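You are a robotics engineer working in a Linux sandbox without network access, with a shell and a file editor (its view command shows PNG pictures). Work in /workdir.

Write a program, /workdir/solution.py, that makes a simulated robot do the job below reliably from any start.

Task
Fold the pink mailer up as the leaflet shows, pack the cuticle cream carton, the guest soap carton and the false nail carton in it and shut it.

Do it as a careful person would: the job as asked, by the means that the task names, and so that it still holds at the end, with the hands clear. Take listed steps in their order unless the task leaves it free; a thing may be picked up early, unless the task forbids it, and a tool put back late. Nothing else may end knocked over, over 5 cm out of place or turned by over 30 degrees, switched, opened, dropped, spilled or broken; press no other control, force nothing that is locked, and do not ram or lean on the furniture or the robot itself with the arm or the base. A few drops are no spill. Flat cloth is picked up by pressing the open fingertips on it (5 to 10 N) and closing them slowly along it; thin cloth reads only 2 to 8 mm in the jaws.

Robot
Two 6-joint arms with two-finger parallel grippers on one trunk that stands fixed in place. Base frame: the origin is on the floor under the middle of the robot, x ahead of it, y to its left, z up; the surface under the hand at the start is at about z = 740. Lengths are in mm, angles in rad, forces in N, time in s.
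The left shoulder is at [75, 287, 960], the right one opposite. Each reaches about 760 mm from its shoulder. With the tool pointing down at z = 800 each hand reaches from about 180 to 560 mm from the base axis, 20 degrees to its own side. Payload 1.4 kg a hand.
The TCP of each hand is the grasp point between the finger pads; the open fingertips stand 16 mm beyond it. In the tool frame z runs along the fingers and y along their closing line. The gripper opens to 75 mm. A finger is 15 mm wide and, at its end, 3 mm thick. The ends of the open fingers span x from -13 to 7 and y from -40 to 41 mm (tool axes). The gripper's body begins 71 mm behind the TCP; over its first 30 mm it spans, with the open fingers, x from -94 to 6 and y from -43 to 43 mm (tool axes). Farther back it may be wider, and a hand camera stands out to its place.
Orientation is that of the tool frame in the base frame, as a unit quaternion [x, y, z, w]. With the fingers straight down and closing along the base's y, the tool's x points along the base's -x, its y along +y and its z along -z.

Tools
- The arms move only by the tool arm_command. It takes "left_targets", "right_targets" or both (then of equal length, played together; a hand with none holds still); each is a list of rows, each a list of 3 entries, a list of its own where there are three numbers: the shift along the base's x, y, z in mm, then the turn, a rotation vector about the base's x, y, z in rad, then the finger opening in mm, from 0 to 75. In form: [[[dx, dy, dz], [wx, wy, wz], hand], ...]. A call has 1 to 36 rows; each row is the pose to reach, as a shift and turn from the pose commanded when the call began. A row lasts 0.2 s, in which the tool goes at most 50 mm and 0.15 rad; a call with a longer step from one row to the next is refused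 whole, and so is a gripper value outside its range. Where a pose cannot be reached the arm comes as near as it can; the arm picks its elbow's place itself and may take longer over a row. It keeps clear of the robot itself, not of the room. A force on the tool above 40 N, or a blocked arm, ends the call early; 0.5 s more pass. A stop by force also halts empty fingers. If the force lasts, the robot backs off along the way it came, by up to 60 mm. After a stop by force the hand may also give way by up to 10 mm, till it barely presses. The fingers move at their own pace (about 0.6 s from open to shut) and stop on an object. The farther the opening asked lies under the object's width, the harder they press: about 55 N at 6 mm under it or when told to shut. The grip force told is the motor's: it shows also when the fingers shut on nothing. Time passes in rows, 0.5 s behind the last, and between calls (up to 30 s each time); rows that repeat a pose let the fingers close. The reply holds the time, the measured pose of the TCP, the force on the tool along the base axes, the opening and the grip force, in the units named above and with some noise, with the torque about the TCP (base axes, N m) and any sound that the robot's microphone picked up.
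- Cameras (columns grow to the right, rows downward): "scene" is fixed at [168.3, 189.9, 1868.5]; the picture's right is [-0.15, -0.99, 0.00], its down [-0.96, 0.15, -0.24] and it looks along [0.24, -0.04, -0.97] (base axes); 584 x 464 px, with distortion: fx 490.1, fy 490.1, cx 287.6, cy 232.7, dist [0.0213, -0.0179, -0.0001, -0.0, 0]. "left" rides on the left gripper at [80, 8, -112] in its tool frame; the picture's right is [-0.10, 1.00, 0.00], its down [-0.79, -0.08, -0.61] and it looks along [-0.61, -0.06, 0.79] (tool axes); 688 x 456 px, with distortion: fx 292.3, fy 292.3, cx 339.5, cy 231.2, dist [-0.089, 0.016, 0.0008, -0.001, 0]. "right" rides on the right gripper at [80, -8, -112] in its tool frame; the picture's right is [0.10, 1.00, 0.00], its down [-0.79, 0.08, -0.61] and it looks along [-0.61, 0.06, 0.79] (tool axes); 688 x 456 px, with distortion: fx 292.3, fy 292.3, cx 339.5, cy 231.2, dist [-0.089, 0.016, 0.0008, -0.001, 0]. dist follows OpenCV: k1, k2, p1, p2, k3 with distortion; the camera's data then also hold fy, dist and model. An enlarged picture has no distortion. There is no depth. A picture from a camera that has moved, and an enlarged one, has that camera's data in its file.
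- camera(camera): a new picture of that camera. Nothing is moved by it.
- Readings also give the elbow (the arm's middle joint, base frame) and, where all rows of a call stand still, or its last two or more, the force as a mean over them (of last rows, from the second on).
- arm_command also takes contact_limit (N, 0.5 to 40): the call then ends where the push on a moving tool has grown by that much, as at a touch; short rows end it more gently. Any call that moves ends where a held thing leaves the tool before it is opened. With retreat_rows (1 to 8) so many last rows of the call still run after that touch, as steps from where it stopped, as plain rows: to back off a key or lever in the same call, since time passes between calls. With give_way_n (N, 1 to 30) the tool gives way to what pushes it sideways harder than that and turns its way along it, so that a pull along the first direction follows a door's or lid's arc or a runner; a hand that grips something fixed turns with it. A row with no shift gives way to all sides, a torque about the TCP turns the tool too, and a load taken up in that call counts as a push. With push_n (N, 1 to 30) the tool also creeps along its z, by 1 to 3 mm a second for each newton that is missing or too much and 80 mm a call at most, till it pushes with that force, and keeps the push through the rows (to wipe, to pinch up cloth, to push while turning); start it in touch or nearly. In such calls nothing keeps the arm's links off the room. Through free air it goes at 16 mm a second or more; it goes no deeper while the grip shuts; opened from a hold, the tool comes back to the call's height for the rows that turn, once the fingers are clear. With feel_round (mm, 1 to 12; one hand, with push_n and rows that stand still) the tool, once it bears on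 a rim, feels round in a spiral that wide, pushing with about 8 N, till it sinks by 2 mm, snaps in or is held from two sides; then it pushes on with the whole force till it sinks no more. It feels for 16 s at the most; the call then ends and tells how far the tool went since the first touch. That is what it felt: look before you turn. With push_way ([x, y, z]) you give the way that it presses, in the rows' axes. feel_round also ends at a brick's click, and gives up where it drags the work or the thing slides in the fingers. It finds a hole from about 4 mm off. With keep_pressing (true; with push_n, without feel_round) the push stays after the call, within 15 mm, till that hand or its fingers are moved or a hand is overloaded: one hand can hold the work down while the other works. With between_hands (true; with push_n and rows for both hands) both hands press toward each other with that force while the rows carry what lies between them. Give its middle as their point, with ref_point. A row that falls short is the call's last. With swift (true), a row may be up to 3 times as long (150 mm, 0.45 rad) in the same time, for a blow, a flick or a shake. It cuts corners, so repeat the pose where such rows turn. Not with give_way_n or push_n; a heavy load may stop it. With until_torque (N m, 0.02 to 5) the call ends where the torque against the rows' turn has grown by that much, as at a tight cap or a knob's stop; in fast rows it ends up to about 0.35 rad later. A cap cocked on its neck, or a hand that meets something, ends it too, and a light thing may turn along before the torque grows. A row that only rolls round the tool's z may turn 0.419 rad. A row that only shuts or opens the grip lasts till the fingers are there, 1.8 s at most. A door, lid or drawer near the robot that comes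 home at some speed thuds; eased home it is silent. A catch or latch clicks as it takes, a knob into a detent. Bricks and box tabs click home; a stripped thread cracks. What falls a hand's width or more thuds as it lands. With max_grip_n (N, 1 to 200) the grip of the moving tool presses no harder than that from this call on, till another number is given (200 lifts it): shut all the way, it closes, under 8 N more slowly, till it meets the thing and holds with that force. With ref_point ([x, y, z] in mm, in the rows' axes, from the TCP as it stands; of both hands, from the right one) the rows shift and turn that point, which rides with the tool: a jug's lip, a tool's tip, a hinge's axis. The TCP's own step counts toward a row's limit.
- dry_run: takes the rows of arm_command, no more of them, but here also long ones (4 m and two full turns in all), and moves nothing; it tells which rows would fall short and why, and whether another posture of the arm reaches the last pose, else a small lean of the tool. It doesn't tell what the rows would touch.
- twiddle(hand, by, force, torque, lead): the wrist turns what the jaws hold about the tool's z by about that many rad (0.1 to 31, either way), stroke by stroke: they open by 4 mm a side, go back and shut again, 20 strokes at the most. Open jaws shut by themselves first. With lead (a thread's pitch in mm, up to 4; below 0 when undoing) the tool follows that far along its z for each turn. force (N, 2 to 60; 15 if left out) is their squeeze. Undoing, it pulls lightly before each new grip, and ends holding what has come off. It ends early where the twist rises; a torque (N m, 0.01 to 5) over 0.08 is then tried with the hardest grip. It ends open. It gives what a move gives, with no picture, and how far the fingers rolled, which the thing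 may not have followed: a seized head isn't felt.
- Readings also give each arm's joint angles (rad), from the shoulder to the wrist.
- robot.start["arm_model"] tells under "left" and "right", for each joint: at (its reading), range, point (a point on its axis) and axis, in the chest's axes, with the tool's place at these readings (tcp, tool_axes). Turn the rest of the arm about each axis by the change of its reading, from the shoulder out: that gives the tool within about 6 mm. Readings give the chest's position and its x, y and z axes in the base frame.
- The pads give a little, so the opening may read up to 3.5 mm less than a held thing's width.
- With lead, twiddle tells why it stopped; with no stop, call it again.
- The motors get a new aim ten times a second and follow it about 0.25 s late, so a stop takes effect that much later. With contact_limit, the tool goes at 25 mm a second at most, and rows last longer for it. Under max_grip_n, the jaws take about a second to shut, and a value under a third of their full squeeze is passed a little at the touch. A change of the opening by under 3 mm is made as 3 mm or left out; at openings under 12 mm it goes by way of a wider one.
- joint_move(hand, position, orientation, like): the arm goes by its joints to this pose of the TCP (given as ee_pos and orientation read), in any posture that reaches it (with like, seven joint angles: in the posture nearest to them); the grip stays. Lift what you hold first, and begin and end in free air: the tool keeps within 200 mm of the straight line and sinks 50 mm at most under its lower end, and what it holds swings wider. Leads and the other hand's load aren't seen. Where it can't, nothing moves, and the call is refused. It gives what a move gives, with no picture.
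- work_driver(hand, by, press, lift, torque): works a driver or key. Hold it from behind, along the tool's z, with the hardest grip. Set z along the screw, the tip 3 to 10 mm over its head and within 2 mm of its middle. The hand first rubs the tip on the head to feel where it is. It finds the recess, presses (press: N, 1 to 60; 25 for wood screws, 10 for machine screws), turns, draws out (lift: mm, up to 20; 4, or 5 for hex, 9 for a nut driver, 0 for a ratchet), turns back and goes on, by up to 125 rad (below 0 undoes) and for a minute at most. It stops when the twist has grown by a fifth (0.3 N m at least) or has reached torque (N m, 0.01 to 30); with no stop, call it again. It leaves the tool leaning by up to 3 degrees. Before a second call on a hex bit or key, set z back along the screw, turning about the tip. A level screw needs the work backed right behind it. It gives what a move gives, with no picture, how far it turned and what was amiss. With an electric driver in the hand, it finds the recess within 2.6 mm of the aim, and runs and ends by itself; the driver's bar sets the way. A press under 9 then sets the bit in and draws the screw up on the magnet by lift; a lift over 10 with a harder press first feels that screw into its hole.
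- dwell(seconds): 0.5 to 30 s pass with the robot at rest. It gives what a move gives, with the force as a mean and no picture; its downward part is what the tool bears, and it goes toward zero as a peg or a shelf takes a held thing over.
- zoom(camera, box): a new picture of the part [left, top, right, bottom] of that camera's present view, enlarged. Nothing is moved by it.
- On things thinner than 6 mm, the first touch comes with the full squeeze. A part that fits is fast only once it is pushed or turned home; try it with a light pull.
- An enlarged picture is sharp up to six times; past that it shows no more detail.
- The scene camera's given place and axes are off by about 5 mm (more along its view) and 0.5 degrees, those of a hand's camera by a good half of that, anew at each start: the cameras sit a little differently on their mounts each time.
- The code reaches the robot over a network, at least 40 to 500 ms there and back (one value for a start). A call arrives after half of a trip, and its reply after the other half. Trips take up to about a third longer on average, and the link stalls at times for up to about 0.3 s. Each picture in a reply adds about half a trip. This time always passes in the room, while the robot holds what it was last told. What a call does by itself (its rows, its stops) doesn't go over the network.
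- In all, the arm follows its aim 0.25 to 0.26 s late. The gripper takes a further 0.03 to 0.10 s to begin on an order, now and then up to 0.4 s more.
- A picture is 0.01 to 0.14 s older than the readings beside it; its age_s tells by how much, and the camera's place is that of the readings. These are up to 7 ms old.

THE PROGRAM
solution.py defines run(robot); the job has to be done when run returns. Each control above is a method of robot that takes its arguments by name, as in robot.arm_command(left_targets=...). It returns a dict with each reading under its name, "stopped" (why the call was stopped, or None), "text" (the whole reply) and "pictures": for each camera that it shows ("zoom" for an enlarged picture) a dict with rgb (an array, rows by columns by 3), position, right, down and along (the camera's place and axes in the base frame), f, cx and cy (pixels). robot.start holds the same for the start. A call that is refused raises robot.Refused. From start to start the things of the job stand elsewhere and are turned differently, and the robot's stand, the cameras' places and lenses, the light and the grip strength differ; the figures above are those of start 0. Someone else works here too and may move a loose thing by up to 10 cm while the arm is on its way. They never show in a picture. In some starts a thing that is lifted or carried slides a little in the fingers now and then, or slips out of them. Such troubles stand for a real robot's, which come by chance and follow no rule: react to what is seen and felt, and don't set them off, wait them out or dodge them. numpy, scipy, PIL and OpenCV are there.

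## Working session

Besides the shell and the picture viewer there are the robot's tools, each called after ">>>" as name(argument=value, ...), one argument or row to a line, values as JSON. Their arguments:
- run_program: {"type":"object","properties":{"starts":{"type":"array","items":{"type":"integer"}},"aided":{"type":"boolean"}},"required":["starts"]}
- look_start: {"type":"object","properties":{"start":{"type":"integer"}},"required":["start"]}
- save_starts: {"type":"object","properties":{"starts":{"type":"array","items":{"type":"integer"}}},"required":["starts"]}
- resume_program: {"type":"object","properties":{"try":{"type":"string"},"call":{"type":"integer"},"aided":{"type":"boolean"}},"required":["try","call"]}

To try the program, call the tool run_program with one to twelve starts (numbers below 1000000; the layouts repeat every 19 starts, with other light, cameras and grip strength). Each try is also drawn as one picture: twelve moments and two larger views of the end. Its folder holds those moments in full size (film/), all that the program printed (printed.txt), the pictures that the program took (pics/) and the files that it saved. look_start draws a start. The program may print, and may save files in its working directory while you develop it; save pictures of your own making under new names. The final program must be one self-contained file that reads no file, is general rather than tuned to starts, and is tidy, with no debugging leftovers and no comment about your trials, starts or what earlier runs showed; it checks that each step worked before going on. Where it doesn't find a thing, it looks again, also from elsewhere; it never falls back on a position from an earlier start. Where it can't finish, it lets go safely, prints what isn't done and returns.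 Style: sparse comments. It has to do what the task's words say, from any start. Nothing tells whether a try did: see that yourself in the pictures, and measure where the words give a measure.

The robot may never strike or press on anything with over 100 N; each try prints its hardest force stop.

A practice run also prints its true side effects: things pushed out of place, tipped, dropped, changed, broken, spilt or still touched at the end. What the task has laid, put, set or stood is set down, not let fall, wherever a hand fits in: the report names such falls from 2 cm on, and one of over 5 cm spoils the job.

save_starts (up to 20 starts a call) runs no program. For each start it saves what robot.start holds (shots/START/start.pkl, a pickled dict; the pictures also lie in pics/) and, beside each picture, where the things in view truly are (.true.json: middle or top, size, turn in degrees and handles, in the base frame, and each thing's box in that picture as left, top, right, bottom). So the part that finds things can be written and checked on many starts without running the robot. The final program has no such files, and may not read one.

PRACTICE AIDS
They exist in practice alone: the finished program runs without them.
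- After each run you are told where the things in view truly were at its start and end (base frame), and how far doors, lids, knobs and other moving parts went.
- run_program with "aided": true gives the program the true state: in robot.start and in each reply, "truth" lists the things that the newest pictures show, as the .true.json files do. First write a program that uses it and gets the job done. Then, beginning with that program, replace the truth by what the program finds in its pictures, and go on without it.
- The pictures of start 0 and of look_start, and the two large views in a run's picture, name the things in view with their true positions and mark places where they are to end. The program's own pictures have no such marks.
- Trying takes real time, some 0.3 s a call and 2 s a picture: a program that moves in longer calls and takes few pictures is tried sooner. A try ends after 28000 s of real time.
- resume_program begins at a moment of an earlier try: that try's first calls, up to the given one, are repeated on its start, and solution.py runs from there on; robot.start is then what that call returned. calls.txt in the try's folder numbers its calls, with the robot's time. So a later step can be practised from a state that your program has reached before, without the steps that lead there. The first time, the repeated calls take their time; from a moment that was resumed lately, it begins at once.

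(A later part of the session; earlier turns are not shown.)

```bash
cd /workdir && cat dev/c0_base.py dev/c1_arm.py
```

```text
import re

import cv2
import numpy as np
from scipy.spatial.transform import Rotation as Rot

TABLE = 740.0
BOARD = 2.8
UP = np.array([0.0, 0.0, 1.0])
DOWN = np.diag([-1.0, 1.0, -1.0])


class Failed(Exception):
    """A step that could not be done."""


def vec(*values):
    return np.array(values, float)


def rv(rotvec):
    return Rot.from_rotvec(rotvec).as_matrix()


def rz(degrees):
    return rv([0, 0, np.radians(degrees)])


def log(R):
    return Rot.from_matrix(R).as_rotvec()


def heading(degrees):
    return rz(degrees)[:, 0]


def bearing(v):
    return np.degrees(np.arctan2(v[1], v[0]))


def wrap(degrees):
    return (degrees + 180) % 360 - 180


def hand(facing=0.0, ahead=0.0, left=0.0):
    """A hand whose camera is opposite to `facing`, its fingertips swung ahead and to the left."""
    return rz(facing) @ rv([0, -np.radians(ahead), 0]) @ rv([np.radians(left), 0, 0]) @ DOWN


class Chain:
    """An arm's kinematics in closed form: a swivel, three pitch joints, a wrist swing and a roll."""

    def __init__(self, model, chest):
        joints = [0, 1, 3, 4, 5, 6]
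        at, limits, point, axis = (np.array(model[k], float)[joints] for k in ('at', 'range', 'point', 'axis'))
        point, tcp = point + chest, np.add(model['tcp'], chest)
        R = Rot.from_matrix(np.transpose(model['tool_axes'])).as_matrix()
        self.foot = point[0] * (1, 1, 0)
        swivel = bearing(axis[1]) - 90
        radial = heading(swivel)
        wrist = point[5] + axis[5] * ((point[4] - point[5]) @ axis[5])
        self.tool = (tcp - wrist) @ R
        wrist_angles = Rot.from_matrix(rz(-swivel) @ R @ DOWN).as_euler('YXZ')
        plane = [(p - self.foot) @ radial - 1j * p[2] for p in (*point[1:4], wrist)]
        self.shoulder, self.links = plane[0], np.diff(plane)
        self.links[2] *= np.exp(-1j * wrist_angles[0])
        self.bend = np.angle(self.links[1] / self.links[0])
        self.zero = vec(np.radians(swivel), 0, 0, *wrist_angles)
        sign = np.sign([axis[0, 2], 1, 1, 1, axis[4] @ radial, -axis[5] @ R[:, 2]])
        self.limits = np.sort(self.zero[:, None] + sign[:, None] * (limits - at[:, None]), axis=1)
        self.limits[2] = 0.3 - self.bend, 2.98 - at[2]

    def fk(self, q):
        """Tool position and rotation, and a point on and the direction of each joint axis."""
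        pitch = np.cumsum(q[1:4])
        plane = self.shoulder + np.cumsum([0, *(self.links * np.exp(1j * pitch))])
        swivel = rz(np.degrees(q[0]))
        points = self.foot + np.outer(plane.real, swivel[:, 0]) - np.outer(plane.imag, UP)
        R = swivel @ Rot.from_euler('YXZ', [pitch[2], q[4], q[5]]).as_matrix() @ DOWN
        swing = swivel[:, 0] * np.cos(pitch[2]) - UP * np.sin(pitch[2])
        axes = np.array([UP, *[swivel[:, 1]] * 3, swing, -R[:, 2]])
        return points[3] + R @ self.tool, R, np.array([self.foot, *points, points[3]]), axes

    def ik(self, p, R):
        wrist = p - R @ self.tool - self.foot
        swivel = bearing(wrist)
        pitch, swing, roll = Rot.from_matrix(rz(-swivel) @ R @ DOWN).as_euler('YXZ')
        span = np.hypot(*wrist[:2]) - 1j * wrist[2] - self.shoulder - self.links[2] * np.exp(1j * pitch)
        a, b = abs(self.links[:2])
        elbow = np.arccos(np.clip((abs(span) ** 2 - a * a - b * b) / (2 * a * b), -1, 1)) - self.bend
        upper = np.angle(span / (self.links[0] + self.links[1] * np.exp(1j * elbow)))
        return vec(np.radians(swivel), upper, elbow, pitch - upper - elbow, swing, roll)

    def slack(self, q):
        return min((q - self.limits[:, 0]).min(), (self.limits[:, 1] - q).min())


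class Pose:
    """Where a fingertip is to be: finger 0 is the middle, +1 and -1 the pads on either side."""

    def __init__(self, tip, R, grip=0.0, finger=0, force=(0, 0, 0), squeeze=0.0):
        self.tip, self.R, self.grip, self.finger = np.array(tip, float), R, grip, finger
        self.force, self.squeeze = np.array(force, float), squeeze

    @property
    def offset(self):
        return vec(0, self.finger * self.grip / 2, 18)

    @property
    def tcp(self):
        return self.tip - self.R @ self.offset

    def resting(self):
        """Raised so that the fingertip's lowest corner is at the height given for the tip."""
        sides = [self.finger * 3, 0] if self.finger else [-3 - self.grip / 2, 3 + self.grip / 2]
        return self.but(-UP * min(self.R[2] @ (x, y, 0) for x in (-4, 6) for y in sides))

    def but(self, shift=(0, 0, 0), **changes):
        return Pose(**{**vars(self), 'tip': self.tip + shift, **changes})

    def toward(self, other, share):
        def mix(a, b):
            return a + (b - a) * share
        return Pose(mix(self.tip, other.tip), rv(log(other.R @ self.R.T) * share) @ self.R,
                    mix(self.grip, other.grip), mix(self.finger, other.finger), mix(self.force, other.force),
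                    other.squeeze)


class Arm:
    """One arm with the errors of its readings: joint zeros, sag, the base's place and the camera's."""

    GIVE = 1e-3 / vec(330, 330, 330, 17, 11.5, 11.5)
    FLEX = 1e-3 / 1100
    FRICTION = np.radians([0.12, 0.15, 0.15, 0.33, 0.33, 0.4])
    PLAY = np.radians(0.08)
    SPREAD = np.r_[np.radians([1, 1, 1, 2.5, 1.5, 2.5]), [1e-5] * 2, np.radians([0.8] * 3), [8] * 3,
                   np.radians([0.4] * 3), [2.5] * 3]

    def __init__(self, name, start):
        self.name = name
        self.chain = Chain(start['arm_model'][name], vec(*start['chest position']).round(-1))
        self.error = np.zeros(len(self.SPREAD))
        self.lead = np.zeros(6)
        self.read(start)
        self.let_rest()
        self.goal = self.now(Pose(UP, DOWN, self.opening))

    def read(self, reply):
        self.p = vec(*reply[self.name + '_ee_pos'])
        self.R = Rot.from_quat(reply[self.name + '_orientation']).as_matrix()
        self.opening = reply[self.name + '_opening']
        self.felt = vec(*reply[self.name + '_contact_force'])
        self.q = self.chain.ik(self.p, self.R)

    def let_rest(self):
        """With nothing touched, the reading tells what the motors were last told."""
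        self.told = self.chain.fk(self.q + self.lead)[:2]

    def levers(self, q):
        p, _, points, _ = self.chain.fk(q)
        return (p - points[1:3]) @ heading(np.degrees(q[0])) - 300

    def true(self, q):
        q = q + self.error[:6] + self.PLAY * -self.lead / self.FRICTION
        q[1:3] += self.error[6:8] * self.levers(q)
        p, R = self.chain.fk(q)[:2]
        base, pivot = rv(self.error[8:11]), self.chain.foot + UP * 900
        return base @ (p - pivot) + pivot + self.error[11:14], base @ R

    def twists(self, eye, eye_axes):
        """How each error turns and shifts the hand's camera."""
        _, _, points, axes = self.chain.fk(self.q)
        turn = np.r_[axes, axes[1:3] * self.levers(self.q)[:, None], np.eye(3), np.zeros((3, 3)),
                     eye_axes.T, np.zeros((3, 3))]
        about = np.r_[points, points[1:3], [self.chain.foot + UP * 900] * 6, [eye] * 6]
        shift = np.cross(about, turn)
        shift[11:14], shift[17:20] = np.eye(3), eye_axes.T
        return np.c_[turn, shift]

    def eye(self, p, R):
        """The true place of the camera that is read at p, R."""
        tcp, tool = self.true(self.q)
        fix = tool @ self.R.T
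        return tcp + fix @ (p - self.p + R @ self.error[17:20]), fix @ R @ rv(self.error[14:17])

    def now(self, like=None):
        """The true present pose, told by the same fingertip as the goal."""
        like = like or self.goal
        p, R = self.true(self.q - self.FLEX * self.torque(self.q, like))
        return like.but(tip=p + R @ like.offset, R=R, force=(0, 0, 0))

    def torque(self, q, pose):
        p, R, points, axes = self.chain.fk(q)
        return np.cross(axes, p + R @ pose.offset - points) @ pose.force

    def joints(self, pose):
        p, R = pose.tcp, pose.R
        for _ in range(3):
            q = self.chain.ik(p, R)
            true_p, true_R = self.true(q)
            p, R = p + pose.tcp - true_p, pose.R @ true_R.T @ R
        return self.chain.ik(p, R)

    def reaches(self, *poses, slack=0.03):
        return all(self.chain.slack(self.joints(pose)) > slack for pose in poses)

    def leaned(self, pose):
        """The pose with the fingers swung outward as far as it takes to reach it."""
        axis = np.cross(heading(bearing(pose.tip - self.chain.foot)), UP)
        for lean in range(0, 65, 4):
            tried = pose.but(R=rv(axis * np.radians(lean)) @ pose.R)
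            if self.reaches(tried, slack=0.06):
                return tried
        return pose

    def rows(self, poses):
        """Rows that lead the soft joints through the poses, ahead by their friction and the force."""
        out = []
        (p0, R0), before = self.told, self.joints(self.goal)
        for pose in poses:
            q = self.joints(pose)
            self.lead = np.clip(self.lead + 3 * (q - before), -self.FRICTION, self.FRICTION)
            before = q
            p, R = self.told = self.chain.fk(q + self.lead + (self.GIVE + self.FLEX) * self.torque(q, pose))[:2]
            out.append([(p - p0).tolist(), log(R @ R0.T).tolist(), float(np.clip(pose.grip - pose.squeeze, 0, 75))])
        self.goal = poses[-1]
        return out


class Arms:
    """Both arms, moved in true coordinates."""

    def __init__(self, robot):
        self.robot = robot
        self.left, self.right = Arm('left', robot.start), Arm('right', robot.start)

    def call(self, control, **arguments):
        reply = self.reply = getattr(self.robot, control)(**arguments)
        if 'left_ee_pos' in reply:
            self.left.read(reply)
            self.right.read(reply)
        return reply

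    def move(self, paths, speed=35.0, **options):
        """Plays {arm: poses}, speed in mm a row; False if the robot cut it short."""
        steps = {}
        for arm, path in paths.items():
            steps[arm], at = [], arm.goal
            for pose in path:
                n = int(np.ceil(max(np.linalg.norm(pose.tcp - at.tcp) / speed,
                                    np.linalg.norm(log(pose.R @ at.R.T)) / min(0.11, 0.015 * speed),
                                    np.linalg.norm(pose.force - at.force) / 3, 0.5)))
                steps[arm] += [at.toward(pose, (i + 1) / n) for i in range(n)]
                at = pose
            if not arm.reaches(*steps[arm], slack=0):
                raise Failed(f'the {arm.name} hand cannot reach {pose.tip.round()}')
        count = max(map(len, steps.values()))
        first = 0
        while first < count:
            rows = range(first, min(count, first + 36))
            targets = {arm.name + '_targets': arm.rows([poses[min(i, len(poses) - 1)] for i in rows])
                       for arm, poses in steps.items()}
            reply = self.call('arm_command', **targets, **options)
            stop, first = reply['stopped'] or '', rows[-1] + 1
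            if stop or 'out of reach' in reply['text']:
                print('CUT', stop, [l for l in reply['text'].split('\n') if 'reach' in l])
                for arm in steps:
                    arm.told, arm.goal = (arm.p, arm.R), arm.now()
                if 'left the tool' not in stop:
                    return False
                first = min(rows[0] + int(re.search(r'row (\d+)', stop)[1]), count - 1)
        return True

    def track(self, arm, path, speed, every=2, limit=14, **options):
        """Follows the poses, making up on the way for what the soft joints lose sideways."""
        extra = np.zeros(3)
        for i in range(0, len(path), every):
            part = path[i:i + every]
            if not self.move({arm: [pose.but(extra) for pose in part]}, speed, **options):
                return False
            extra += 0.7 * (part[-1].tip - arm.now().tip) * (1, 1, 0)
            extra *= limit / max(limit, np.linalg.norm(extra))
        return True

    def swing(self, goals):
        """Takes the hands to their goals by turning each joint evenly."""
        paths = {}
        for arm, goal in goals.items():
            a, b = arm.joints(arm.goal), arm.joints(goal)
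            between = np.linspace(a, b, int(abs(b - a).max() / 0.09) + 2)[1:-1]
            paths[arm] = [goal.but(tip=p + R @ goal.offset, R=R) for p, R in map(arm.true, between)] + [goal]
        return self.move(paths, 45)

    def settle(self, arm, within=1.0):
        """Brings a hand that touches nothing onto its goal."""
        for _ in range(3):
            self.move({arm: [arm.goal] * 2})
            if not within < np.linalg.norm(arm.now().tip - arm.goal.tip) < 15:
                break
            arm.told = arm.chain.fk(arm.chain.ik(*arm.told) - 0.7 * (arm.joints(arm.goal) - arm.q))[:2]

    def press(self, arm, pose, newtons=7):
        """Sets the fingertips down where the pose says and presses; gives the height they found."""
        self.move({arm: [pose.but(UP * 10)]})
        self.settle(arm)
        self.move({arm: [pose.but(UP * 2), pose.but(force=-UP * 7)]}, 6)
        for _ in range(4):
            sink = arm.now().tip[2] - arm.goal.tip[2] if arm.felt[2] > 5 else -2.5
            if abs(sink) < 1.2:
                break
            self.move({arm: [arm.goal.but(UP * sink)]})
        if newtons != 7:
            self.move({arm: [arm.goal.but(force=-UP * newtons)]})
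        return arm.now().tip[2] - pose.tip[2]

    def land(self, arm, pose, newtons):
        """Sets the fingertips down where the pose says and presses; gives the height they found."""
        self.move({arm: [pose.but(UP * 8)]})
        self.settle(arm)
        free = arm.felt[2]
        self.move({arm: [pose.but(UP * 2), pose]}, 3)
        for _ in range(8):
            if arm.felt[2] > max(free, 0) + 5:
                break
            self.move({arm: [arm.goal.but(-UP * 1.5)]})
        else:
            raise Failed(f'the {arm.name} hand finds nothing to press on')
        tip = arm.now(pose.but(force=-UP * arm.felt[2])).tip
        self.move({arm: [pose.but(tip=tip, force=-UP * newtons)]})
        return tip[2] - pose.tip[2]

    def release(self, arm, shift):
        at = arm.now()
        self.move({arm: [at, arm.leaned(at.but(shift))]}, 20)

    def insist(self, arm, way):
        """Pushes on along a way until the fingertip has got as far as its goal."""
        target = arm.goal.tip
        for _ in range(4):
            short = (target - arm.now().tip) @ way
            if short < 0.7 or (arm.goal.tip - target) @ way > 20:
                break
            self.move({arm: [arm.goal.but(way * min(short, 8))]})
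        return short
```

```bash
cd /workdir && cat dev/ops.py dev/e29.py
```

```text
class Arc:
    """The circle that a panel's edge follows about a level hinge."""
    def __init__(self, w, hinge, out, radius, moment):
        self.pivot, self.out, self.radius, self.moment = w.point(*hinge, BOARD / 2), w.along(*out), radius, moment
    def way(self, angle):
        return self.out * np.cos(np.radians(angle)) + UP * np.sin(np.radians(angle))
    def at(self, angle):
        return self.pivot + self.radius * self.way(angle)
    def push(self, angle, share, inward=0.0):
        return self.way(angle + 90) * self.moment / self.radius * np.clip(share, 0, 1) - self.way(angle) * inward
    def hand(self, side, lean, roll=0):
        """Closing along the arc's plane, finger `side` outermost, the tips swung inward by lean."""
        return rv(np.cross(UP, self.out) * np.radians(lean)) @ hand(bearing(self.out) - 90 * side, roll)
def rest(top): return max(0, 0.55 * (top - 10))
def hold(w, arm, x, y, R, newtons=16, grip=0):
    A = w.arms
    if arm.goal.force[2] < -1: letgo(w, arm, UP * 45)
    pose = Pose(w.point(x, y, BOARD), R, grip).resting()
    go(w, arm, pose.but(UP * 45)); h = A.land(arm, pose, newtons); show(w, 'hold %.1f' % h, arm)
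def letgo(w, arm, shift):
    w.arms.release(arm, shift); arm.let_rest(); arm.goal = arm.now()
def sweep(w, arm, arc, side, start, top, leans, grips, depth=20, end=None, name="s", roll=0, gap=6):
    A = w.arms
    def pose(a, share):
        lean = np.interp(a, *leans)
        tip = arc.at(a) - depth * arc.way(max(90 - lean, a)) - arc.way(a + 90) * BOARD / 2
        return Pose(tip, arc.hand(side, lean, roll), np.interp(a, *grips), side, arc.push(a, share, share * np.interp(a, (30, 70), (0.8, 0)) * arc.moment / arc.radius))
    p0 = pose(start, 0).but(arc.out * gap, force=(0, 0, 0))
    go(w, arm, arm.leaned(p0.but(UP * 50))); A.move({arm: [p0]}); A.settle(arm)
    A.move({arm: [pose(start, 0.5)] * 3}, 6); see(w, arm.name, name + '0')
    for k, (a0, a1) in enumerate(((start, (start + top) / 2), ((start + top) / 2, top))):
        A.move({arm: [pose(a, min(1, 0.5 + (a - start) / 40)) for a in np.linspace(a0, a1, 15)]}, 12)
        show(w, 'swept', arm); see(w, arm.name, name + str(k + 1))
    tell(w, name + '3')
    if end is False: return
    end = rest(top) - 8 if end is None else end
    A.move({arm: [pose(a, (a - end) / (top - end)) for a in np.linspace(top, end, 12)]}, 20)
    letgo(w, arm, arc.out * 6 + UP * (depth + 15)); tell(w, name + '4')
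def true(name): return TRUTH[{v: k for k, v in SHORT.items()}[name]]['now']
def peel(w, arm, arc, side, tops=(20, 36), inset=6, squeeze=10, roll=0):
    A = w.arms
    def pose(a, grip, squeeze=0):
        return Pose(base, rv(np.cross(arc.out, UP) * np.radians(a)) @ arc.hand(side, 3, roll), grip, -side, -UP * 15, squeeze).resting()
    base = arc.pivot - arc.out * inset + UP * BOARD / 2
    on = pose(0, 75).but(force=(0, 0, 0))
    go(w, arm, on.but(UP * 40)); print('land', A.land(arm, on, 15)); show(w, 'landed', arm)
    base = base + arm.goal.tip - on.tip
    push = dict(push_n=20, push_way=[0, 0, -1]); span = arc.radius + inset
    for top in tops:
        A.move({arm: [pose(0, span, 20)] * 7}, max_grip_n=squeeze, **push); show(w, 'shut', arm)
        A.move({arm: [pose(top, span, 20)]}, 6, **push); show(w, 'peeled', arm); see(w, arm.name, 'peel%d' % top)
        A.move({arm: [pose(top / 2, span, 20), pose(top / 3, 75), pose(top / 3, 75), pose(0, 75)]}, 8, **push)
    letgo(w, arm, UP * 40); see(w, arm.name)
def poke(w, arm, wall, s, hand_, lean=80, top=140, start=-14, high=12):
    A = w.arms
    ear = wall[0] + 'ear' + 'LR'[s < 0]; x = (51.5 + high) * (1 if wall == 'back' else -1)
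    def pose(e, share):
        r = np.interp(e, (0, 40, 120, 160), (37, 33, 33, 36))
        at = lambda z: w.on(ear, x, s * (85 + r), z, **{wall: lean - np.interp(e, (100, 160), (0, 4)), ear: e})
        tip = at(-6.5); short = 108 - s * (tip - w.point(0, 0)) @ w.along(0, 1)
        if e < 0 < short: tip = tip + w.along(0, s * short)
        return arm.leaned(Pose(tip, hand_(e), 0, 0, (at(1) - at(0)) * 2.6 * share))
    p0 = pose(start, 0).but(w.along(np.sign(x) * 16, 0)); out = w.along(0, s * 40, 0)
    go(w, arm, arm.leaned(p0.but(out * 1.2 + UP * 30))); A.move({arm: [arm.leaned(p0.but(out * 0.8)), arm.leaned(p0.but(out * 0.4)), p0]}, 15); show(w, 'arrived', arm); A.settle(arm); show(w, 'settled', arm); see(w, arm.name, ear + '0')
    A.track(arm, [pose(e, np.clip((e - start - 14) / 14, 0, 1)) for e in [*np.linspace(start, top, 22), top, top]], 8); show(w, ear, arm); see(w, arm.name, f'{ear}1')
    A.move({arm: [pose(e, np.clip((e - 90) / 80, 0, 1)) for e in np.linspace(top, 70, 8)] + [arm.leaned(pose(70, 0).but(out * 1.5))]}, 10); tell(w, ear + 'z', 150)
def sync(w, name=None):
    f = zoomat(w, w.point(30, 0, 40), 230, name); print('   SYNC', angles(f))
    m = TRUTH['pink mailer']; w.place[:] = *m['centre'][:2], m['yaw'] + 90
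    for n in f:
        if n in SHORT: w.angles[BLANK.index[SHORT[n]]] = TRUTH[n]['now']
def way(a): return vec(np.cos(np.radians(a)), np.sin(np.radians(a)))
def fold(outer, top, inner, r): return vec(88.3, BOARD / 2) + 63.1 * way(outer) + 6.6 * way(outer + top) + r * way(outer + top + inner)
def side_pose(w, s, at, lean, grip, finger, f=(0, 0), x=None, ahead=22):
    x = -18 if s > 0 else -12
    R = rv(w.along(-s, 0) * np.radians(lean)) @ w.hand(0, ahead + 0.6 * max(0, lean - 28) if s > 0 else 28)
    return Pose(w.point(x, s * at[0], at[1]), R, grip, finger * s, w.along(0, s * f[0], f[1]))
def raise_side(w, arm, s, start):
    A = w.arms
    def pose(outer, top, inner, push, chord=0):
        a = outer + top + inner; lean = np.interp(a, (10, 80, 150), (32, 22, 30)); along = max(90 - lean, a)
        tip = fold(outer, top, inner, 60.4) - np.interp(a, (20, 90), (7, 13)) * way(along) - way(a + 90) * BOARD / 2
        return side_pose(w, s, tip, lean, np.interp(a, (30, 70, 120), (50, 28, 16)), 1, push * way(a + 90) - chord * way(outer + 4))
    on = pose(0, 0, start, 0); on.tip[2] = TABLE; on = on.resting().but(w.along(0, s * 10))
    go(w, arm, on.but(UP * 40)); h = A.land(arm, on, 4); print('land', h); low = arm.goal.tip[2] + 1
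    A.move({arm: [on.but(tip=(*on.tip[:2], low))]}); A.settle(arm)
    first = pose(0, 0, start, 0, 2.5); first.tip[2] = low; dz = UP * (low - on.tip[2] - 1)
    A.move({arm: [first] * 3}, 5); show(w, 'in', arm)
    A.move({arm: [pose(a, a / 12, start + a / 12, min(1.3, a / 12), np.interp(a, (15, 45), (2.5, 0))).but(dz) for a in np.linspace(2, 88, 16)]}, 9); show(w, 'raised', arm); see(w, arm.name, 'p1')
    A.move({arm: [pose(90, t, 20 + t / 6, 2.7) for t in np.linspace(10, 60, 7)]}, 7); show(w, 'over', arm); see(w, arm.name, 'p2')
    A.move({arm: [pose(*(vec(90, 60, 30, 2.7) + k * vec(-52, -38, -18, -2.7))) for k in np.linspace(0, 1, 10)]}, 12)
    letgo(w, arm, w.along(0, s * 25, 20)); see(w, arm.name, 'p3')
def roll(w, arm, s, start):
    A = w.arms
    def pose(outer, top, inner, lean, f, r=28, gap=1.5, grip=None):
        p = fold(outer, top, inner, r) - way(outer + top + inner + 90) * BOARD / 2
        grip = grip or (88.3 + BOARD / 2 + gap - p[0]) / np.cos(np.radians(lean))
        return side_pose(w, s, p, lean, grip, -1, f)
    o, t, i = start
    first = pose(o, t, i, 55, (0, 0), grip=45)
    go(w, arm, arm.leaned(first.but(w.along(0, s * 30, 30)))); A.move({arm: [first.but(w.along(0, s * 12))]}); A.settle(arm); see(w, arm.name, 'r0')
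    parts = [[pose(a, t + 8 * k, i + 5 * k, 55, k * 2.4 * way(a + 105), grip=45) for a, k in zip(np.linspace(o, 88, 8), np.clip(np.arange(8) / 3, 0, 1))],
             [pose(90, 45, 23, 43, (-2.5, -3.5)), pose(90, 58, 27, 30, (-2.5, -4))],
             [pose(90, 72, 28, 22, (-2.5, -4)), pose(90, 88, 30, 12, (-2.5, -4))],
             [pose(90, 92, 45, 5, (-3, -3.5), 30), pose(90, 92, 60, 0, (-4, -3), 34)],
             [pose(90, 92, 70, 0, (-5, -2), 34), pose(90, 92, 80, 0, (-6, -2), 34)]]
    for k, part in enumerate(parts):
        ok = A.move({arm: part}, 6, max_grip_n=30); show(w, 'roll', arm); sound(A)
        if not ok: raise Failed('roll')
        see(w, arm.name, 'r%d' % (k + 1))
def seat(w, arm, s, x=-18):
    A = w.arms
    mid = arm.goal.but(tip=w.point(x, s * 80, 30), finger=0, force=(0, 0, 0), squeeze=0, grip=29)
    A.move({arm: [mid] * 2 + [mid.but(-UP * 17)]}, 4); A.settle(arm); show(w, 'low', arm); sound(A)
    A.move({arm: [mid.but(w.along(0, s * 5, -17), grip=0)] * 7}, max_grip_n=36); show(w, 'pinch', arm); sound(A); see(w, arm.name, 'r70')
    A.move({arm: [arm.goal.but(grip=30, force=(0, 0, 0))] * 4}); sound(A); see(w, arm.name)
    on = arm.goal.but(tip=w.point(x + 10, s * 84, 68), grip=0)
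    A.move({arm: [arm.goal.but(UP * 71), on.but(UP * 14), on.but(UP * 14)]}); A.land(arm, on, 12); show(w, 'top', arm); sound(A); see(w, arm.name, 'r91')
    A.move({arm: [arm.goal.but(-UP * 2, force=(0, 0, -16))]}); show(w, 'top', arm); sound(A); see(w, arm.name, 'r92')
    A.move({arm: [on.but(UP * 12)]})
def grab(w, arm, s=1, x=-27, z=34, ahead=18):
    A = w.arms
    p = Pose(w.point(x, s * 85, z), w.hand(0, ahead), 34)
    A.move({arm: [p.but(UP * 48)] * 3}); A.settle(arm); A.move({arm: [p]}, 10); A.settle(arm)
    A.move({arm: [p.but(grip=0)] * 6}, max_grip_n=25); show(w, 'grabbed', arm); see(w, arm.name)
def carry(w, arm, site):
    A = w.arms
    at = arm.now().but(grip=0); old = w.point(0, 0); Rz = rz(site[2] - w.place[2]); w.place[:] = site
    to = at.but(tip=w.point(0, 0) + Rz @ (at.tip - old), R=Rz @ at.R)
    A.move({arm: [at, at.but(UP * 12), to.but(UP * 12)]}, 12); A.settle(arm); see(w, arm.name, 'carried')
    A.move({arm: [to.but(UP * 2), to.but(force=-UP * 20)]}, 3); show(w, 'set', arm)
def nudge(w, arm, s):
    A = w.arms
    p = Pose(w.point(-85, s * 50, 52), w.hand(90 * s, -15), 0)
    go(w, arm, arm.leaned(p.but(w.along(0, s * 100, 90)))); go(w, arm, arm.leaned(p.but(UP * 40))); A.move({arm: [p]}); A.settle(arm); A.track(arm, [p.but(w.along(d, 0), force=w.along(1, 0)) for d in (20, 26, 29, 29)], 6, 1, 10); see(w, arm.name, 'n0')
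    A.move({arm: [p]}, 8); A.move({arm: [arm.leaned(p.but(w.along(0, s * 130, 90)))]})
    p = Pose(w.point(98, s * 108, 105), w.hand(0, 15, -s * 40), 0)
    go(w, arm, arm.leaned(p.but(w.along(0, s * 70, 40)))); A.move({arm: [arm.leaned(p)]}); see(w, arm.name, 'n1')
    A.track(arm, [arm.leaned(p.but(w.along(-d, 0))) for d in (14, 22, 28, 28)], 6, 1, 10); see(w, arm.name, 'n2')
    A.move({arm: [arm.leaned(p.but(w.along(-15, 0))), arm.leaned(p.but(w.along(-15, s * 70, 40)))]}, 8); tell(w, 'n3')
def sound(A):
    for l in A.reply['text'].split('\n'):
        if 'heard' in l: print('SOUND', l)
def squash(w, L, arc, tops):
    A = w.arms
    def pose(a, n):
        tip = arc.at(a) - 11 * arc.way(a) - arc.way(a + 90) * BOARD / 2
        return Pose(tip, arc.hand(1, np.interp(a, (80, 140), (10, 20)), 0), 28, 1, arc.way(a + 90) * n)
    for a, n in tops:
        ok = A.move({L: [pose(a, n)]}, 4); show(w, 'p', L); see(w, 'left')
        if not ok: break
    A.move({L: [pose(b, 5 * max(0, b - 85) / 75) for b in np.linspace(a, 80, 12)]}, 12)
    letgo(w, L, UP * 50 + w.along(-8, 0))
def squash_back(w, L, start, tops, y=15):
    A = w.arms; arc = Arc(w, (51.5, y), (1, 0), 52, 300); R = w.hand(90, -10)
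    def pose(a, n):
        tip = arc.at(a) - arc.way(a + 90) * 4
        if a < 122:
            tip = arc.at(122) - arc.way(212) * 4; z = tip[2] - TABLE
            x = max(51.5 + (z + h) / np.tan(np.radians(a)) + half for h, half in ((0, 4), (89, 54), (160, 48)))
            tip = w.point(x, y, z)
        return Pose(tip, R, 0, 0, arc.way(a + 90) * n)
    p0 = pose(start - 4, 0)
    go(w, L, L.leaned(p0.but(w.along(-20, 170, 100)))); go(w, L, L.leaned(p0.but(w.along(0, 170, 0)))); A.move({L: [L.leaned(p0)]})
    A.move({L: [L.leaned(pose(a, np.interp(a, (start, 122), (0, 3)))) for a in np.linspace(start, 122, 10)]}, 12); show(w, 'up', L); see(w, 'left', 'c2')
    for a, n in tops:
        ok = A.move({L: [pose(a, n)]}, 4); show(w, 'p', L); see(w, 'left')
        if not ok: break
    tell(w, 'c3')
    A.move({L: [L.leaned(pose(b, 4 * max(0, b - 85) / 75)) for b in np.linspace(a, 78, 16)]}, 12)
    A.move({L: [L.leaned(L.goal.but(w.along(10, 0, 50))), L.leaned(L.goal.but(w.along(10, 180, 50))), L.leaned(L.goal.but(w.along(-40, 180, 80)))]})

def ungrab(w, arm, shift):
    A = w.arms; at = arm.now().but(grip=34)
    up = at.but(UP * 40 + w.along(-8, 0), R=rv(w.along(0, -1) * 0.2) @ at.R) if arm.name == 'left' else at.but(UP * 40)
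    A.move({arm: [at.but(grip=0), at, at, at, at.but(UP * 15), up, arm.leaned(up.but(shift))]}, 20); arm.let_rest(); arm.goal = arm.now().but(grip=34)
def pack(w, R, name, x, y, push=0):
    A = w.arms; t = TRUTH[name]; width = sorted(t['size'][:2])[0]
    c = vec(*t['centre'][:2], 744 + 4)
    p = max((Pose(c, hand(t['yaw'] + k, 25), width + 18).resting() for k in (0, 180)), key=lambda p: R.chain.slack(R.joints(p)))
    go(w, R, R.leaned(p.but(UP * 110))); A.move({R: [p.but(UP * 35)]}); A.settle(R); see(w, 'right', 'k0' + name[0]); A.move({R: [p]}, 10); A.settle(R)
    A.move({R: [p.but(grip=0)] * 8}, max_grip_n=10); show(w, 'gripped', R)
    A.move({R: [R.leaned(p.but(UP * 110, grip=0))]}, 20); see(w, 'right', 'k1' + name[0])
    q = Pose(w.point(x, y, BOARD + 4), w.hand(90, 25), 0).resting()
    go(w, R, R.leaned(q.but(w.along(-30, -130, 100)))); A.move({R: [R.leaned(q.but(w.along(-30, 0, 90))), q.but(UP * 72)]}, 15); A.settle(R); see(w, 'right', 'k2' + name[0])
    A.move({R: [q.but(UP * 8)]}, 10); A.settle(R); A.move({R: [q]}, 3); show(w, 'placed', R)
    q = q.but(grip=width + 6); A.move({R: [q] * 4 + [q.but(UP * 30)]}, 10); see(w, 'right', 'k3' + name[0])
    if push:
        a = Pose(w.point(x - width / 2 - 11, y, BOARD + 7), w.hand(90, 25, 8), 0); b = Pose(w.point(push - width / 2 - 5, y, BOARD + 7), w.hand(90, 25, -14), 0)
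        A.move({R: [q.but(UP * 30, grip=0)] * 2 + [a.but(UP * 25), a]}, 10); A.track(R, [a.toward(b, k) for k in (0.3, 0.6, 0.85, 1, 1)], 8, 1); show(w, 'pushed', R); see(w, 'right', 'k4' + name[0])
        A.move({R: [b.but(w.along(-12, 0, 10))]}); q = q.but(grip=0)
    A.move({R: [q.but(UP * 72), R.leaned(q.but(w.along(-30, 0, 90))), R.leaned(q.but(w.along(-30, -130, 100)))]}, 20); sync(w)
    print(name, (vec(*TRUTH[name]['centre']) - w.point(0, 0)) @ rz(w.place[2]), TRUTH[name]['yaw'] - w.place[2])
def wing(w, arm, s, R, finger, u=36):
    A = w.arms; name = 'wing' + 'LR'[s < 0]
    def pose(e, share, grip=38):
        at = lambda z: w.on(name, 114.7 + u, s * (77 + 33), z, **{name: e})
        return Pose(at(-4.5), R, grip, finger, (at(1) - at(0)) * 4 * share)
    p0 = pose(-25, 0); out = w.along(0, s * 50)
    go(w, arm, arm.leaned(p0.but(out * 1.5 + UP * 30))); A.move({arm: [p0.but(out), p0]}, 15); A.settle(arm); see(w, arm.name, name + '0')
    for k, es in enumerate((np.linspace(-10, 60, 8), np.linspace(70, 135, 8))):
        A.track(arm, [pose(e, np.clip(e / 25, 0, 1)) for e in es], 8); show(w, name, arm); see(w, arm.name, f'{name}{k + 1}')
    mid = Pose(w.on('lid', 114.7 + u, s * 45, 2), R, 0)
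    A.move({arm: [mid.but(grip=24), mid, mid, mid, mid, mid]}, 5, max_grip_n=15); show(w, name, arm); see(w, arm.name, f'{name}3')
    A.move({arm: [mid.but(grip=22), mid.but(out * 0.3 + w.along(-8, 0), grip=36), mid.but(out * 1.1 + w.along(-8, 0), grip=38), mid.but(out * 2.4, grip=38)]}, 8); see(w, arm.name, f'{name}4')
def flap(w, arm, s, R, top=112):
    A = w.arms
    def pose(a, grip=0, back=0, lid=None):
        lid = -a * 0.36 if lid is None else lid; turned = rv(w.along(0, -1) * np.radians(a + lid)) @ R
        return Pose(w.on('flap', 214.2 + 32, s * 30, 0, flap=a, lid=lid) - turned[:, 2] * back, turned, grip, 0, w.along(4, 0, -1) * (grip == 0) * min(1, a / 40) * (a > 70 or lid == -a * 0.36))
    go(w, arm, arm.leaned(pose(0, 50, 45).but(w.along(0, s * 130)))); A.move({arm: [pose(0, 50, 45)]}); A.settle(arm); see(w, arm.name, 'flap0'); A.move({arm: [pose(0, 50)] + [pose(0)] * 7}, 15, max_grip_n=25); show(w, 'flap', arm)
    A.track(arm, [pose(a) for a in np.linspace(10, top, 12)], 10, 3); show(w, 'flap', arm); see(w, arm.name, 'flap1')
    A.move({arm: [pose(62 + k * (top - 62), lid=-18 - k * (top * 0.36 - 18)) for k in np.linspace(1, 0, 6)] + [pose(62, 40, 0, -18)] * 3 + [pose(62, 40, 50, -18)]}, 15); see(w, arm.name, 'flap2')
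def shut(w, arm, y, lid0, f0, pinch):
    A = w.arms
    def pose(lid, f, share=1, gap=0):
        on = lambda p, x, z: w.on(p, x, y, z, lid=lid, flap=f)
        R = rv(w.along(0, -1) * np.radians(np.interp(lid, (-20, 10, 70), (0, 3, -22)))) @ w.hand(90, 34)
        a = on('flap', 214.2 + 30, -1.4 - np.interp(f + lid, (90, 125), (3, 0))); n = on('lid', 190, 1) - on('lid', 190, 0)
        grip = (a - on('lid', 190, -1.4 - gap)) @ n / (R[:, 1] @ n)
        return Pose(a, R, grip, 1, share * (2.8 * n * (gap == 0) + 3 * (on('flap', 230, 1) - on('flap', 230, 0))))
    p0 = pose(lid0, f0, 0, 8); go(w, arm, arm.leaned(p0.but(w.along(0, -130, 45)))); A.move({arm: [arm.leaned(p0.but(-p0.R[:, 2] * 35))]}); A.settle(arm); A.move({arm: [p0]}, 10); see(w, arm.name, 's0')
    A.track(arm, [pose(lid0 * (1 - k), f0 + k * (112 - f0), k, 4) for k in np.linspace(0.15, 1, 6)], 8); show(w, 'fork', arm); see(w, arm.name, 'fork1')
    if pinch:
        mid = Pose(w.on('lid', 214.2 - 32, y, 2, lid=0), w.hand(90, 34), 0)
        A.move({arm: [pose(0, 135, 1, 4), mid.but(grip=24), mid, mid, mid, mid, mid]}, 5, max_grip_n=20); show(w, 'fork', arm); see(w, arm.name, 'fork2')
        A.move({arm: [mid.but(grip=22), pose(0, 125, 0.3, 1)]}, 8); see(w, arm.name, 'fork3')
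    for k, part in enumerate((((10, 115), (20, 116), (30, 117)), ((40, 118), (50, 118), (57, 118)), ((64, 116), (70, 113)))):
        A.track(arm, [pose(*v) for v in part], 8, 1); show(w, 'shut', arm); see(w, arm.name, f's{k + 1}'); tell(w, f't{k + 1}', 130)
    def top(lid, n):
        on = lambda z: w.on('lid', 214.2 - 27, y, z, lid=lid)
        return Pose(on(-2.4), w.hand(90, 25), 45, -1, (on(1) - on(0)) * n)
    A.move({arm: [top(71, 3), top(80, 3), top(88, 4)]}, 5); show(w, 'top', arm); sound(A); see(w, arm.name, 's4')
    A.move({arm: [top(91, 10)] * 2}, 5); show(w, 'top', arm); sound(A); see(w, arm.name, 's5'); tell(w, 't5', 130)
    A.move({arm: [top(91, 0).but(UP * 10), arm.leaned(top(91, 0).but(w.along(0, -150, 100)))]}, 8); sound(A); tell(w, 't6', 130); A.call('dwell', seconds=10); tell(w, 't7', 130)
def peel_front(w, A, L, R):
    go(w, R, R.leaned(Pose(w.point(60, -200, 120), w.hand(80, 30), 0)))
    peel(w, L, Arc(w, (-51.5, -45), (-1, 0), 62.1, 350), 1)
def beta(w, A, L, R):
    hold(w, R, 97, -55, w.hand(100, 42, 0), 24)
    sweep(w, L, Arc(w, (51.5, -45), (-1, 0), 162, 380), 1, 6, 88, ((0, 60), (3, 10)), ((20, 50), (75, 14)), 11, 22, 'a')
    go(w, L, L.leaned(Pose(w.point(-60, 150, 180), w.hand(60), 75)))
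    letgo(w, R, UP * 70)
    arc = Arc(w, (51.5, -60), (-1, 0), 55, 0)
    A.move({R: [Pose(arc.at(a), w.hand(90, 40), 0) for a in (70, 45, 30, 15, 8)]}, 12); letgo(w, R, UP * 40); sync(w)
def back1(w, A, L, R):
    hold(w, R, 0, -185, w.hand(90, 40, 0), 24, 75); sync(w)
    go(w, L, L.leaned(Pose(w.point(0, 60, 150), w.hand(60), 75)))
    sweep(w, L, Arc(w, (51.5, 100), (1, 0), 149, 280), -1, true('back'), 142, ((30, 90, 170), (0, 5, 5)), ((40, 80), (75, 30)), 20, None, 'b', gap=13)
    sync(w)
def back2(w, A, L, R):
    squash_back(w, L, true('back'), ((140, 8), (150, 14), (157, 18), (162, 20), (166, 20), (169, 20))); sync(w, 'c4')
def front(w, A, L, R):
    go(w, L, L.leaned(Pose(w.point(-60, 150, 150), w.hand(0), 75)))
    go(w, L, L.leaned(Pose(w.point(-80, 0, 150), w.hand(0), 75)))
    sweep(w, L, Arc(w, (-51.5, -55), (-1, 0), 62.1, 300), 1, true('front'), 142, ((20, 90, 170), (3, 12, 20)), ((30, 70), (75, 28)), 11, False, 'd')
    sync(w); squash(w, L, Arc(w, (-51.5, -55), (-1, 0), 62.1, 300), ((150, 8), (156, 12), (161, 14), (165, 14), (168, 14))); sync(w, 'e')
def ears_left(w, A, L, R):
    go(w, L, L.leaned(Pose(w.point(-40, 220, 170), w.hand(90), 0)))
    letgo(w, R, UP * 30); A.move({R: [R.goal.but(grip=0)] * 3}); sync(w)
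    go(w, R, Pose(w.point(-13, -185, 50), w.hand(90, 40)))
    hold(w, R, -15, -54, w.hand(90, 39, 0), 34); sync(w)
def ears2(w, A, L, R):
    A.move({R: [R.goal.but(R=w.hand(90, 39, 12))]}, 3); tell(w)
    poke(w, L, 'back', 1, lambda e: rz(np.interp(e, (60, 150), (0, 30))) @ rv(w.along(-1, 0) * np.radians(56)) @ w.hand(0, 23), 85, 164, -62, 20)
    A.move({R: [R.goal.but(R=w.hand(90, 39, -11))]}, 3); tell(w)
    poke(w, L, 'front', 1, lambda e: w.hand(90, -30, np.interp(e, (120, 165), (0, 13))), 87, 164, -57, 17)
    A.move({R: [R.goal.but(R=w.hand(90, 39, 0))]}, 3)
    A.move({L: [L.leaned(L.goal.but(w.along(0, 40, 60)))]}); sync(w)
    if min(true('fearL'), true('bearL')) < 75: raise Failed('ears')
def upright(w, A, L, R):
    nudge(w, L, 1); sync(w)
def raise_left(w, A, L, R):
    peel(w, L, Arc(w, (-20, 153), (0, 1), 65.4, 200), 1, (22, 31), 4, 7, 22); sync(w, 'z')
def roll_left(w, A, L, R):
    raise_side(w, L, 1, 9); sync(w)
    if true('topL') < 15: raise Failed('stroke 1')
def lock2(w, A, L, R):
    roll(w, L, 1, (42, 29, 13))
def seat_left(w, A, L, R):
    seat(w, L, 1); grab(w, L)
    letgo(w, R, UP * 90); go(w, R, R.leaned(Pose(w.point(-20, -280, 170), w.hand(45, 20), 0)))
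SITE_R = (355, 235, 15)
def move_right(w, A, L, R):
    carry(w, L, (398, 225, 28)); sync(w, 'm')
def ear_rf(w, A, L, R):
    poke(w, R, 'front', -1, lambda e: w.hand(*(np.interp(e, (40, 150), v) for v in ((-30, -17), (22, 0), (48, 60)))), 86, 164, -60, 20); sync(w)
    if true('fearR') < 75: raise Failed('ears')
def ear_rb(w, A, L, R):
    A.move({R: [R.leaned(R.goal.but(w.along(0, -60, 60)))]})
    carry(w, L, SITE_R); sync(w)
    poke(w, R, 'back', -1, lambda e: rz(-np.interp(e, (60, 150), (0, 30))) @ rv(w.along(1, 0) * np.radians(56)) @ w.hand(0, 23), 88, 164, -62, 20); sync(w)
    if true('bearR') < 75: raise Failed('ears')
def peel_right(w, A, L, R):
    A.move({R: [R.leaned(R.goal.but(w.along(0, -40, 60)))]})
    peel(w, R, Arc(w, (-12, -153), (0, -1), 65.4, 200), -1, (22, 31), 4, 7, 28); sync(w, 'z')
def raise_right(w, A, L, R):
    raise_side(w, R, -1, 9); sync(w)
    if true('topR') < 15: raise Failed('stroke 1')
def roll_right(w, A, L, R):
    roll(w, R, -1, (42, 29, 13))
def seat_right(w, A, L, R):
    seat(w, R, -1, -12); A.move({R: [R.leaned(R.goal.but(UP * 80))]}); sync(w, 'y')
def to_pack(w, A, L, R):
    go(w, R, R.leaned(Pose(w.point(-20, -330, 170), w.hand(45, 20), 0)))
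    carry(w, L, (345, 150, -15)); ungrab(w, L, w.along(-20, 150, 60)); sync(w); snap(w, 'scene', None)
def pack1(w, A, L, R): pack(w, R, 'cuticle cream carton', -4, 0, 36)
def pack2(w, A, L, R): pack(w, R, 'guest soap carton', -4, -38)
def pack3(w, A, L, R): pack(w, R, 'false nail carton', -4, 32)
SITE_S = (345, 145, -10)
def regrab(w, A, L, R):
    go(w, R, R.leaned(Pose(w.point(-20, -330, 170), w.hand(45, 20), 0)))
    grab(w, L); carry(w, L, SITE_S); sync(w)
def wing_right(w, A, L, R): wing(w, R, -1, w.hand(90, 66), 1); sync(w, 'w1')
def flap_right(w, A, L, R): flap(w, R, -1, w.hand(90, 30)); sync(w, 'w2')
def hold_front(w, A, L, R):
    go(w, R, R.leaned(Pose(w.point(-80, -130, 200), w.hand(90, 30), 30)))
    ungrab(w, L, w.along(-10, 150, 10)); sync(w)
    p = Pose(w.point(-51.5, -10, 36), w.hand(90, 25, -4), 30)
    A.move({R: [p.but(w.along(-15, 0, 60)), p.but(UP * 42)]}); A.settle(R); A.move({R: [p]}, 10)
    A.move({R: [p.but(grip=0)] * 6}, max_grip_n=30); A.move({R: [R.now().but(grip=0, force=-UP * 15)]}); show(w, 'held', R); sync(w)
def wing_left(w, A, L, R): wing(w, L, 1, w.hand(90, -47), 1); sync(w, 'w3')
def hold_top(w, A, L, R):
    p = Pose(w.point(-5, 86, 66), w.hand(0, 12, -33), 0).resting()
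    go(w, L, p.but(w.along(0, 60, 30))); A.move({L: [p.but(w.along(0, 10, 15))]}); print('land', A.land(L, p, 22))
    ungrab(w, R, w.along(-15, -130, 15)); sync(w)
def closing(w, A, L, R): shut(w, R, -10, true('lid'), true('flap'), False)
STAGES = prepare, peel_front, beta, back1, back2, front, ears_left, ears2, upright, raise_left, roll_left, lock2, seat_left, move_right, ear_rf, ear_rb, peel_right, raise_right, roll_right, seat_right, to_pack, pack1, pack2, pack3, regrab, wing_right, flap_right, hold_front, wing_left, hold_top, closing
DONE = dict(front=90, back=90, **{k + s: 90 for k in 'fear bear outer top inner'.split() for s in 'LR'})
STATE = dict(to_pack=DONE, regrab=DONE, wing_right=DONE, flap_right=dict(wingR=96), hold_front=dict(flap=60, lid=-17), hold_top=dict(wingL=96))
TOUCH = dict(wing_right='wingR lid', flap_right='flap', wing_left='wingL lid', fork='flap lid', closing='flap lid', hold_front='front', pack1='floor', pack2='floor', pack3='floor')
```

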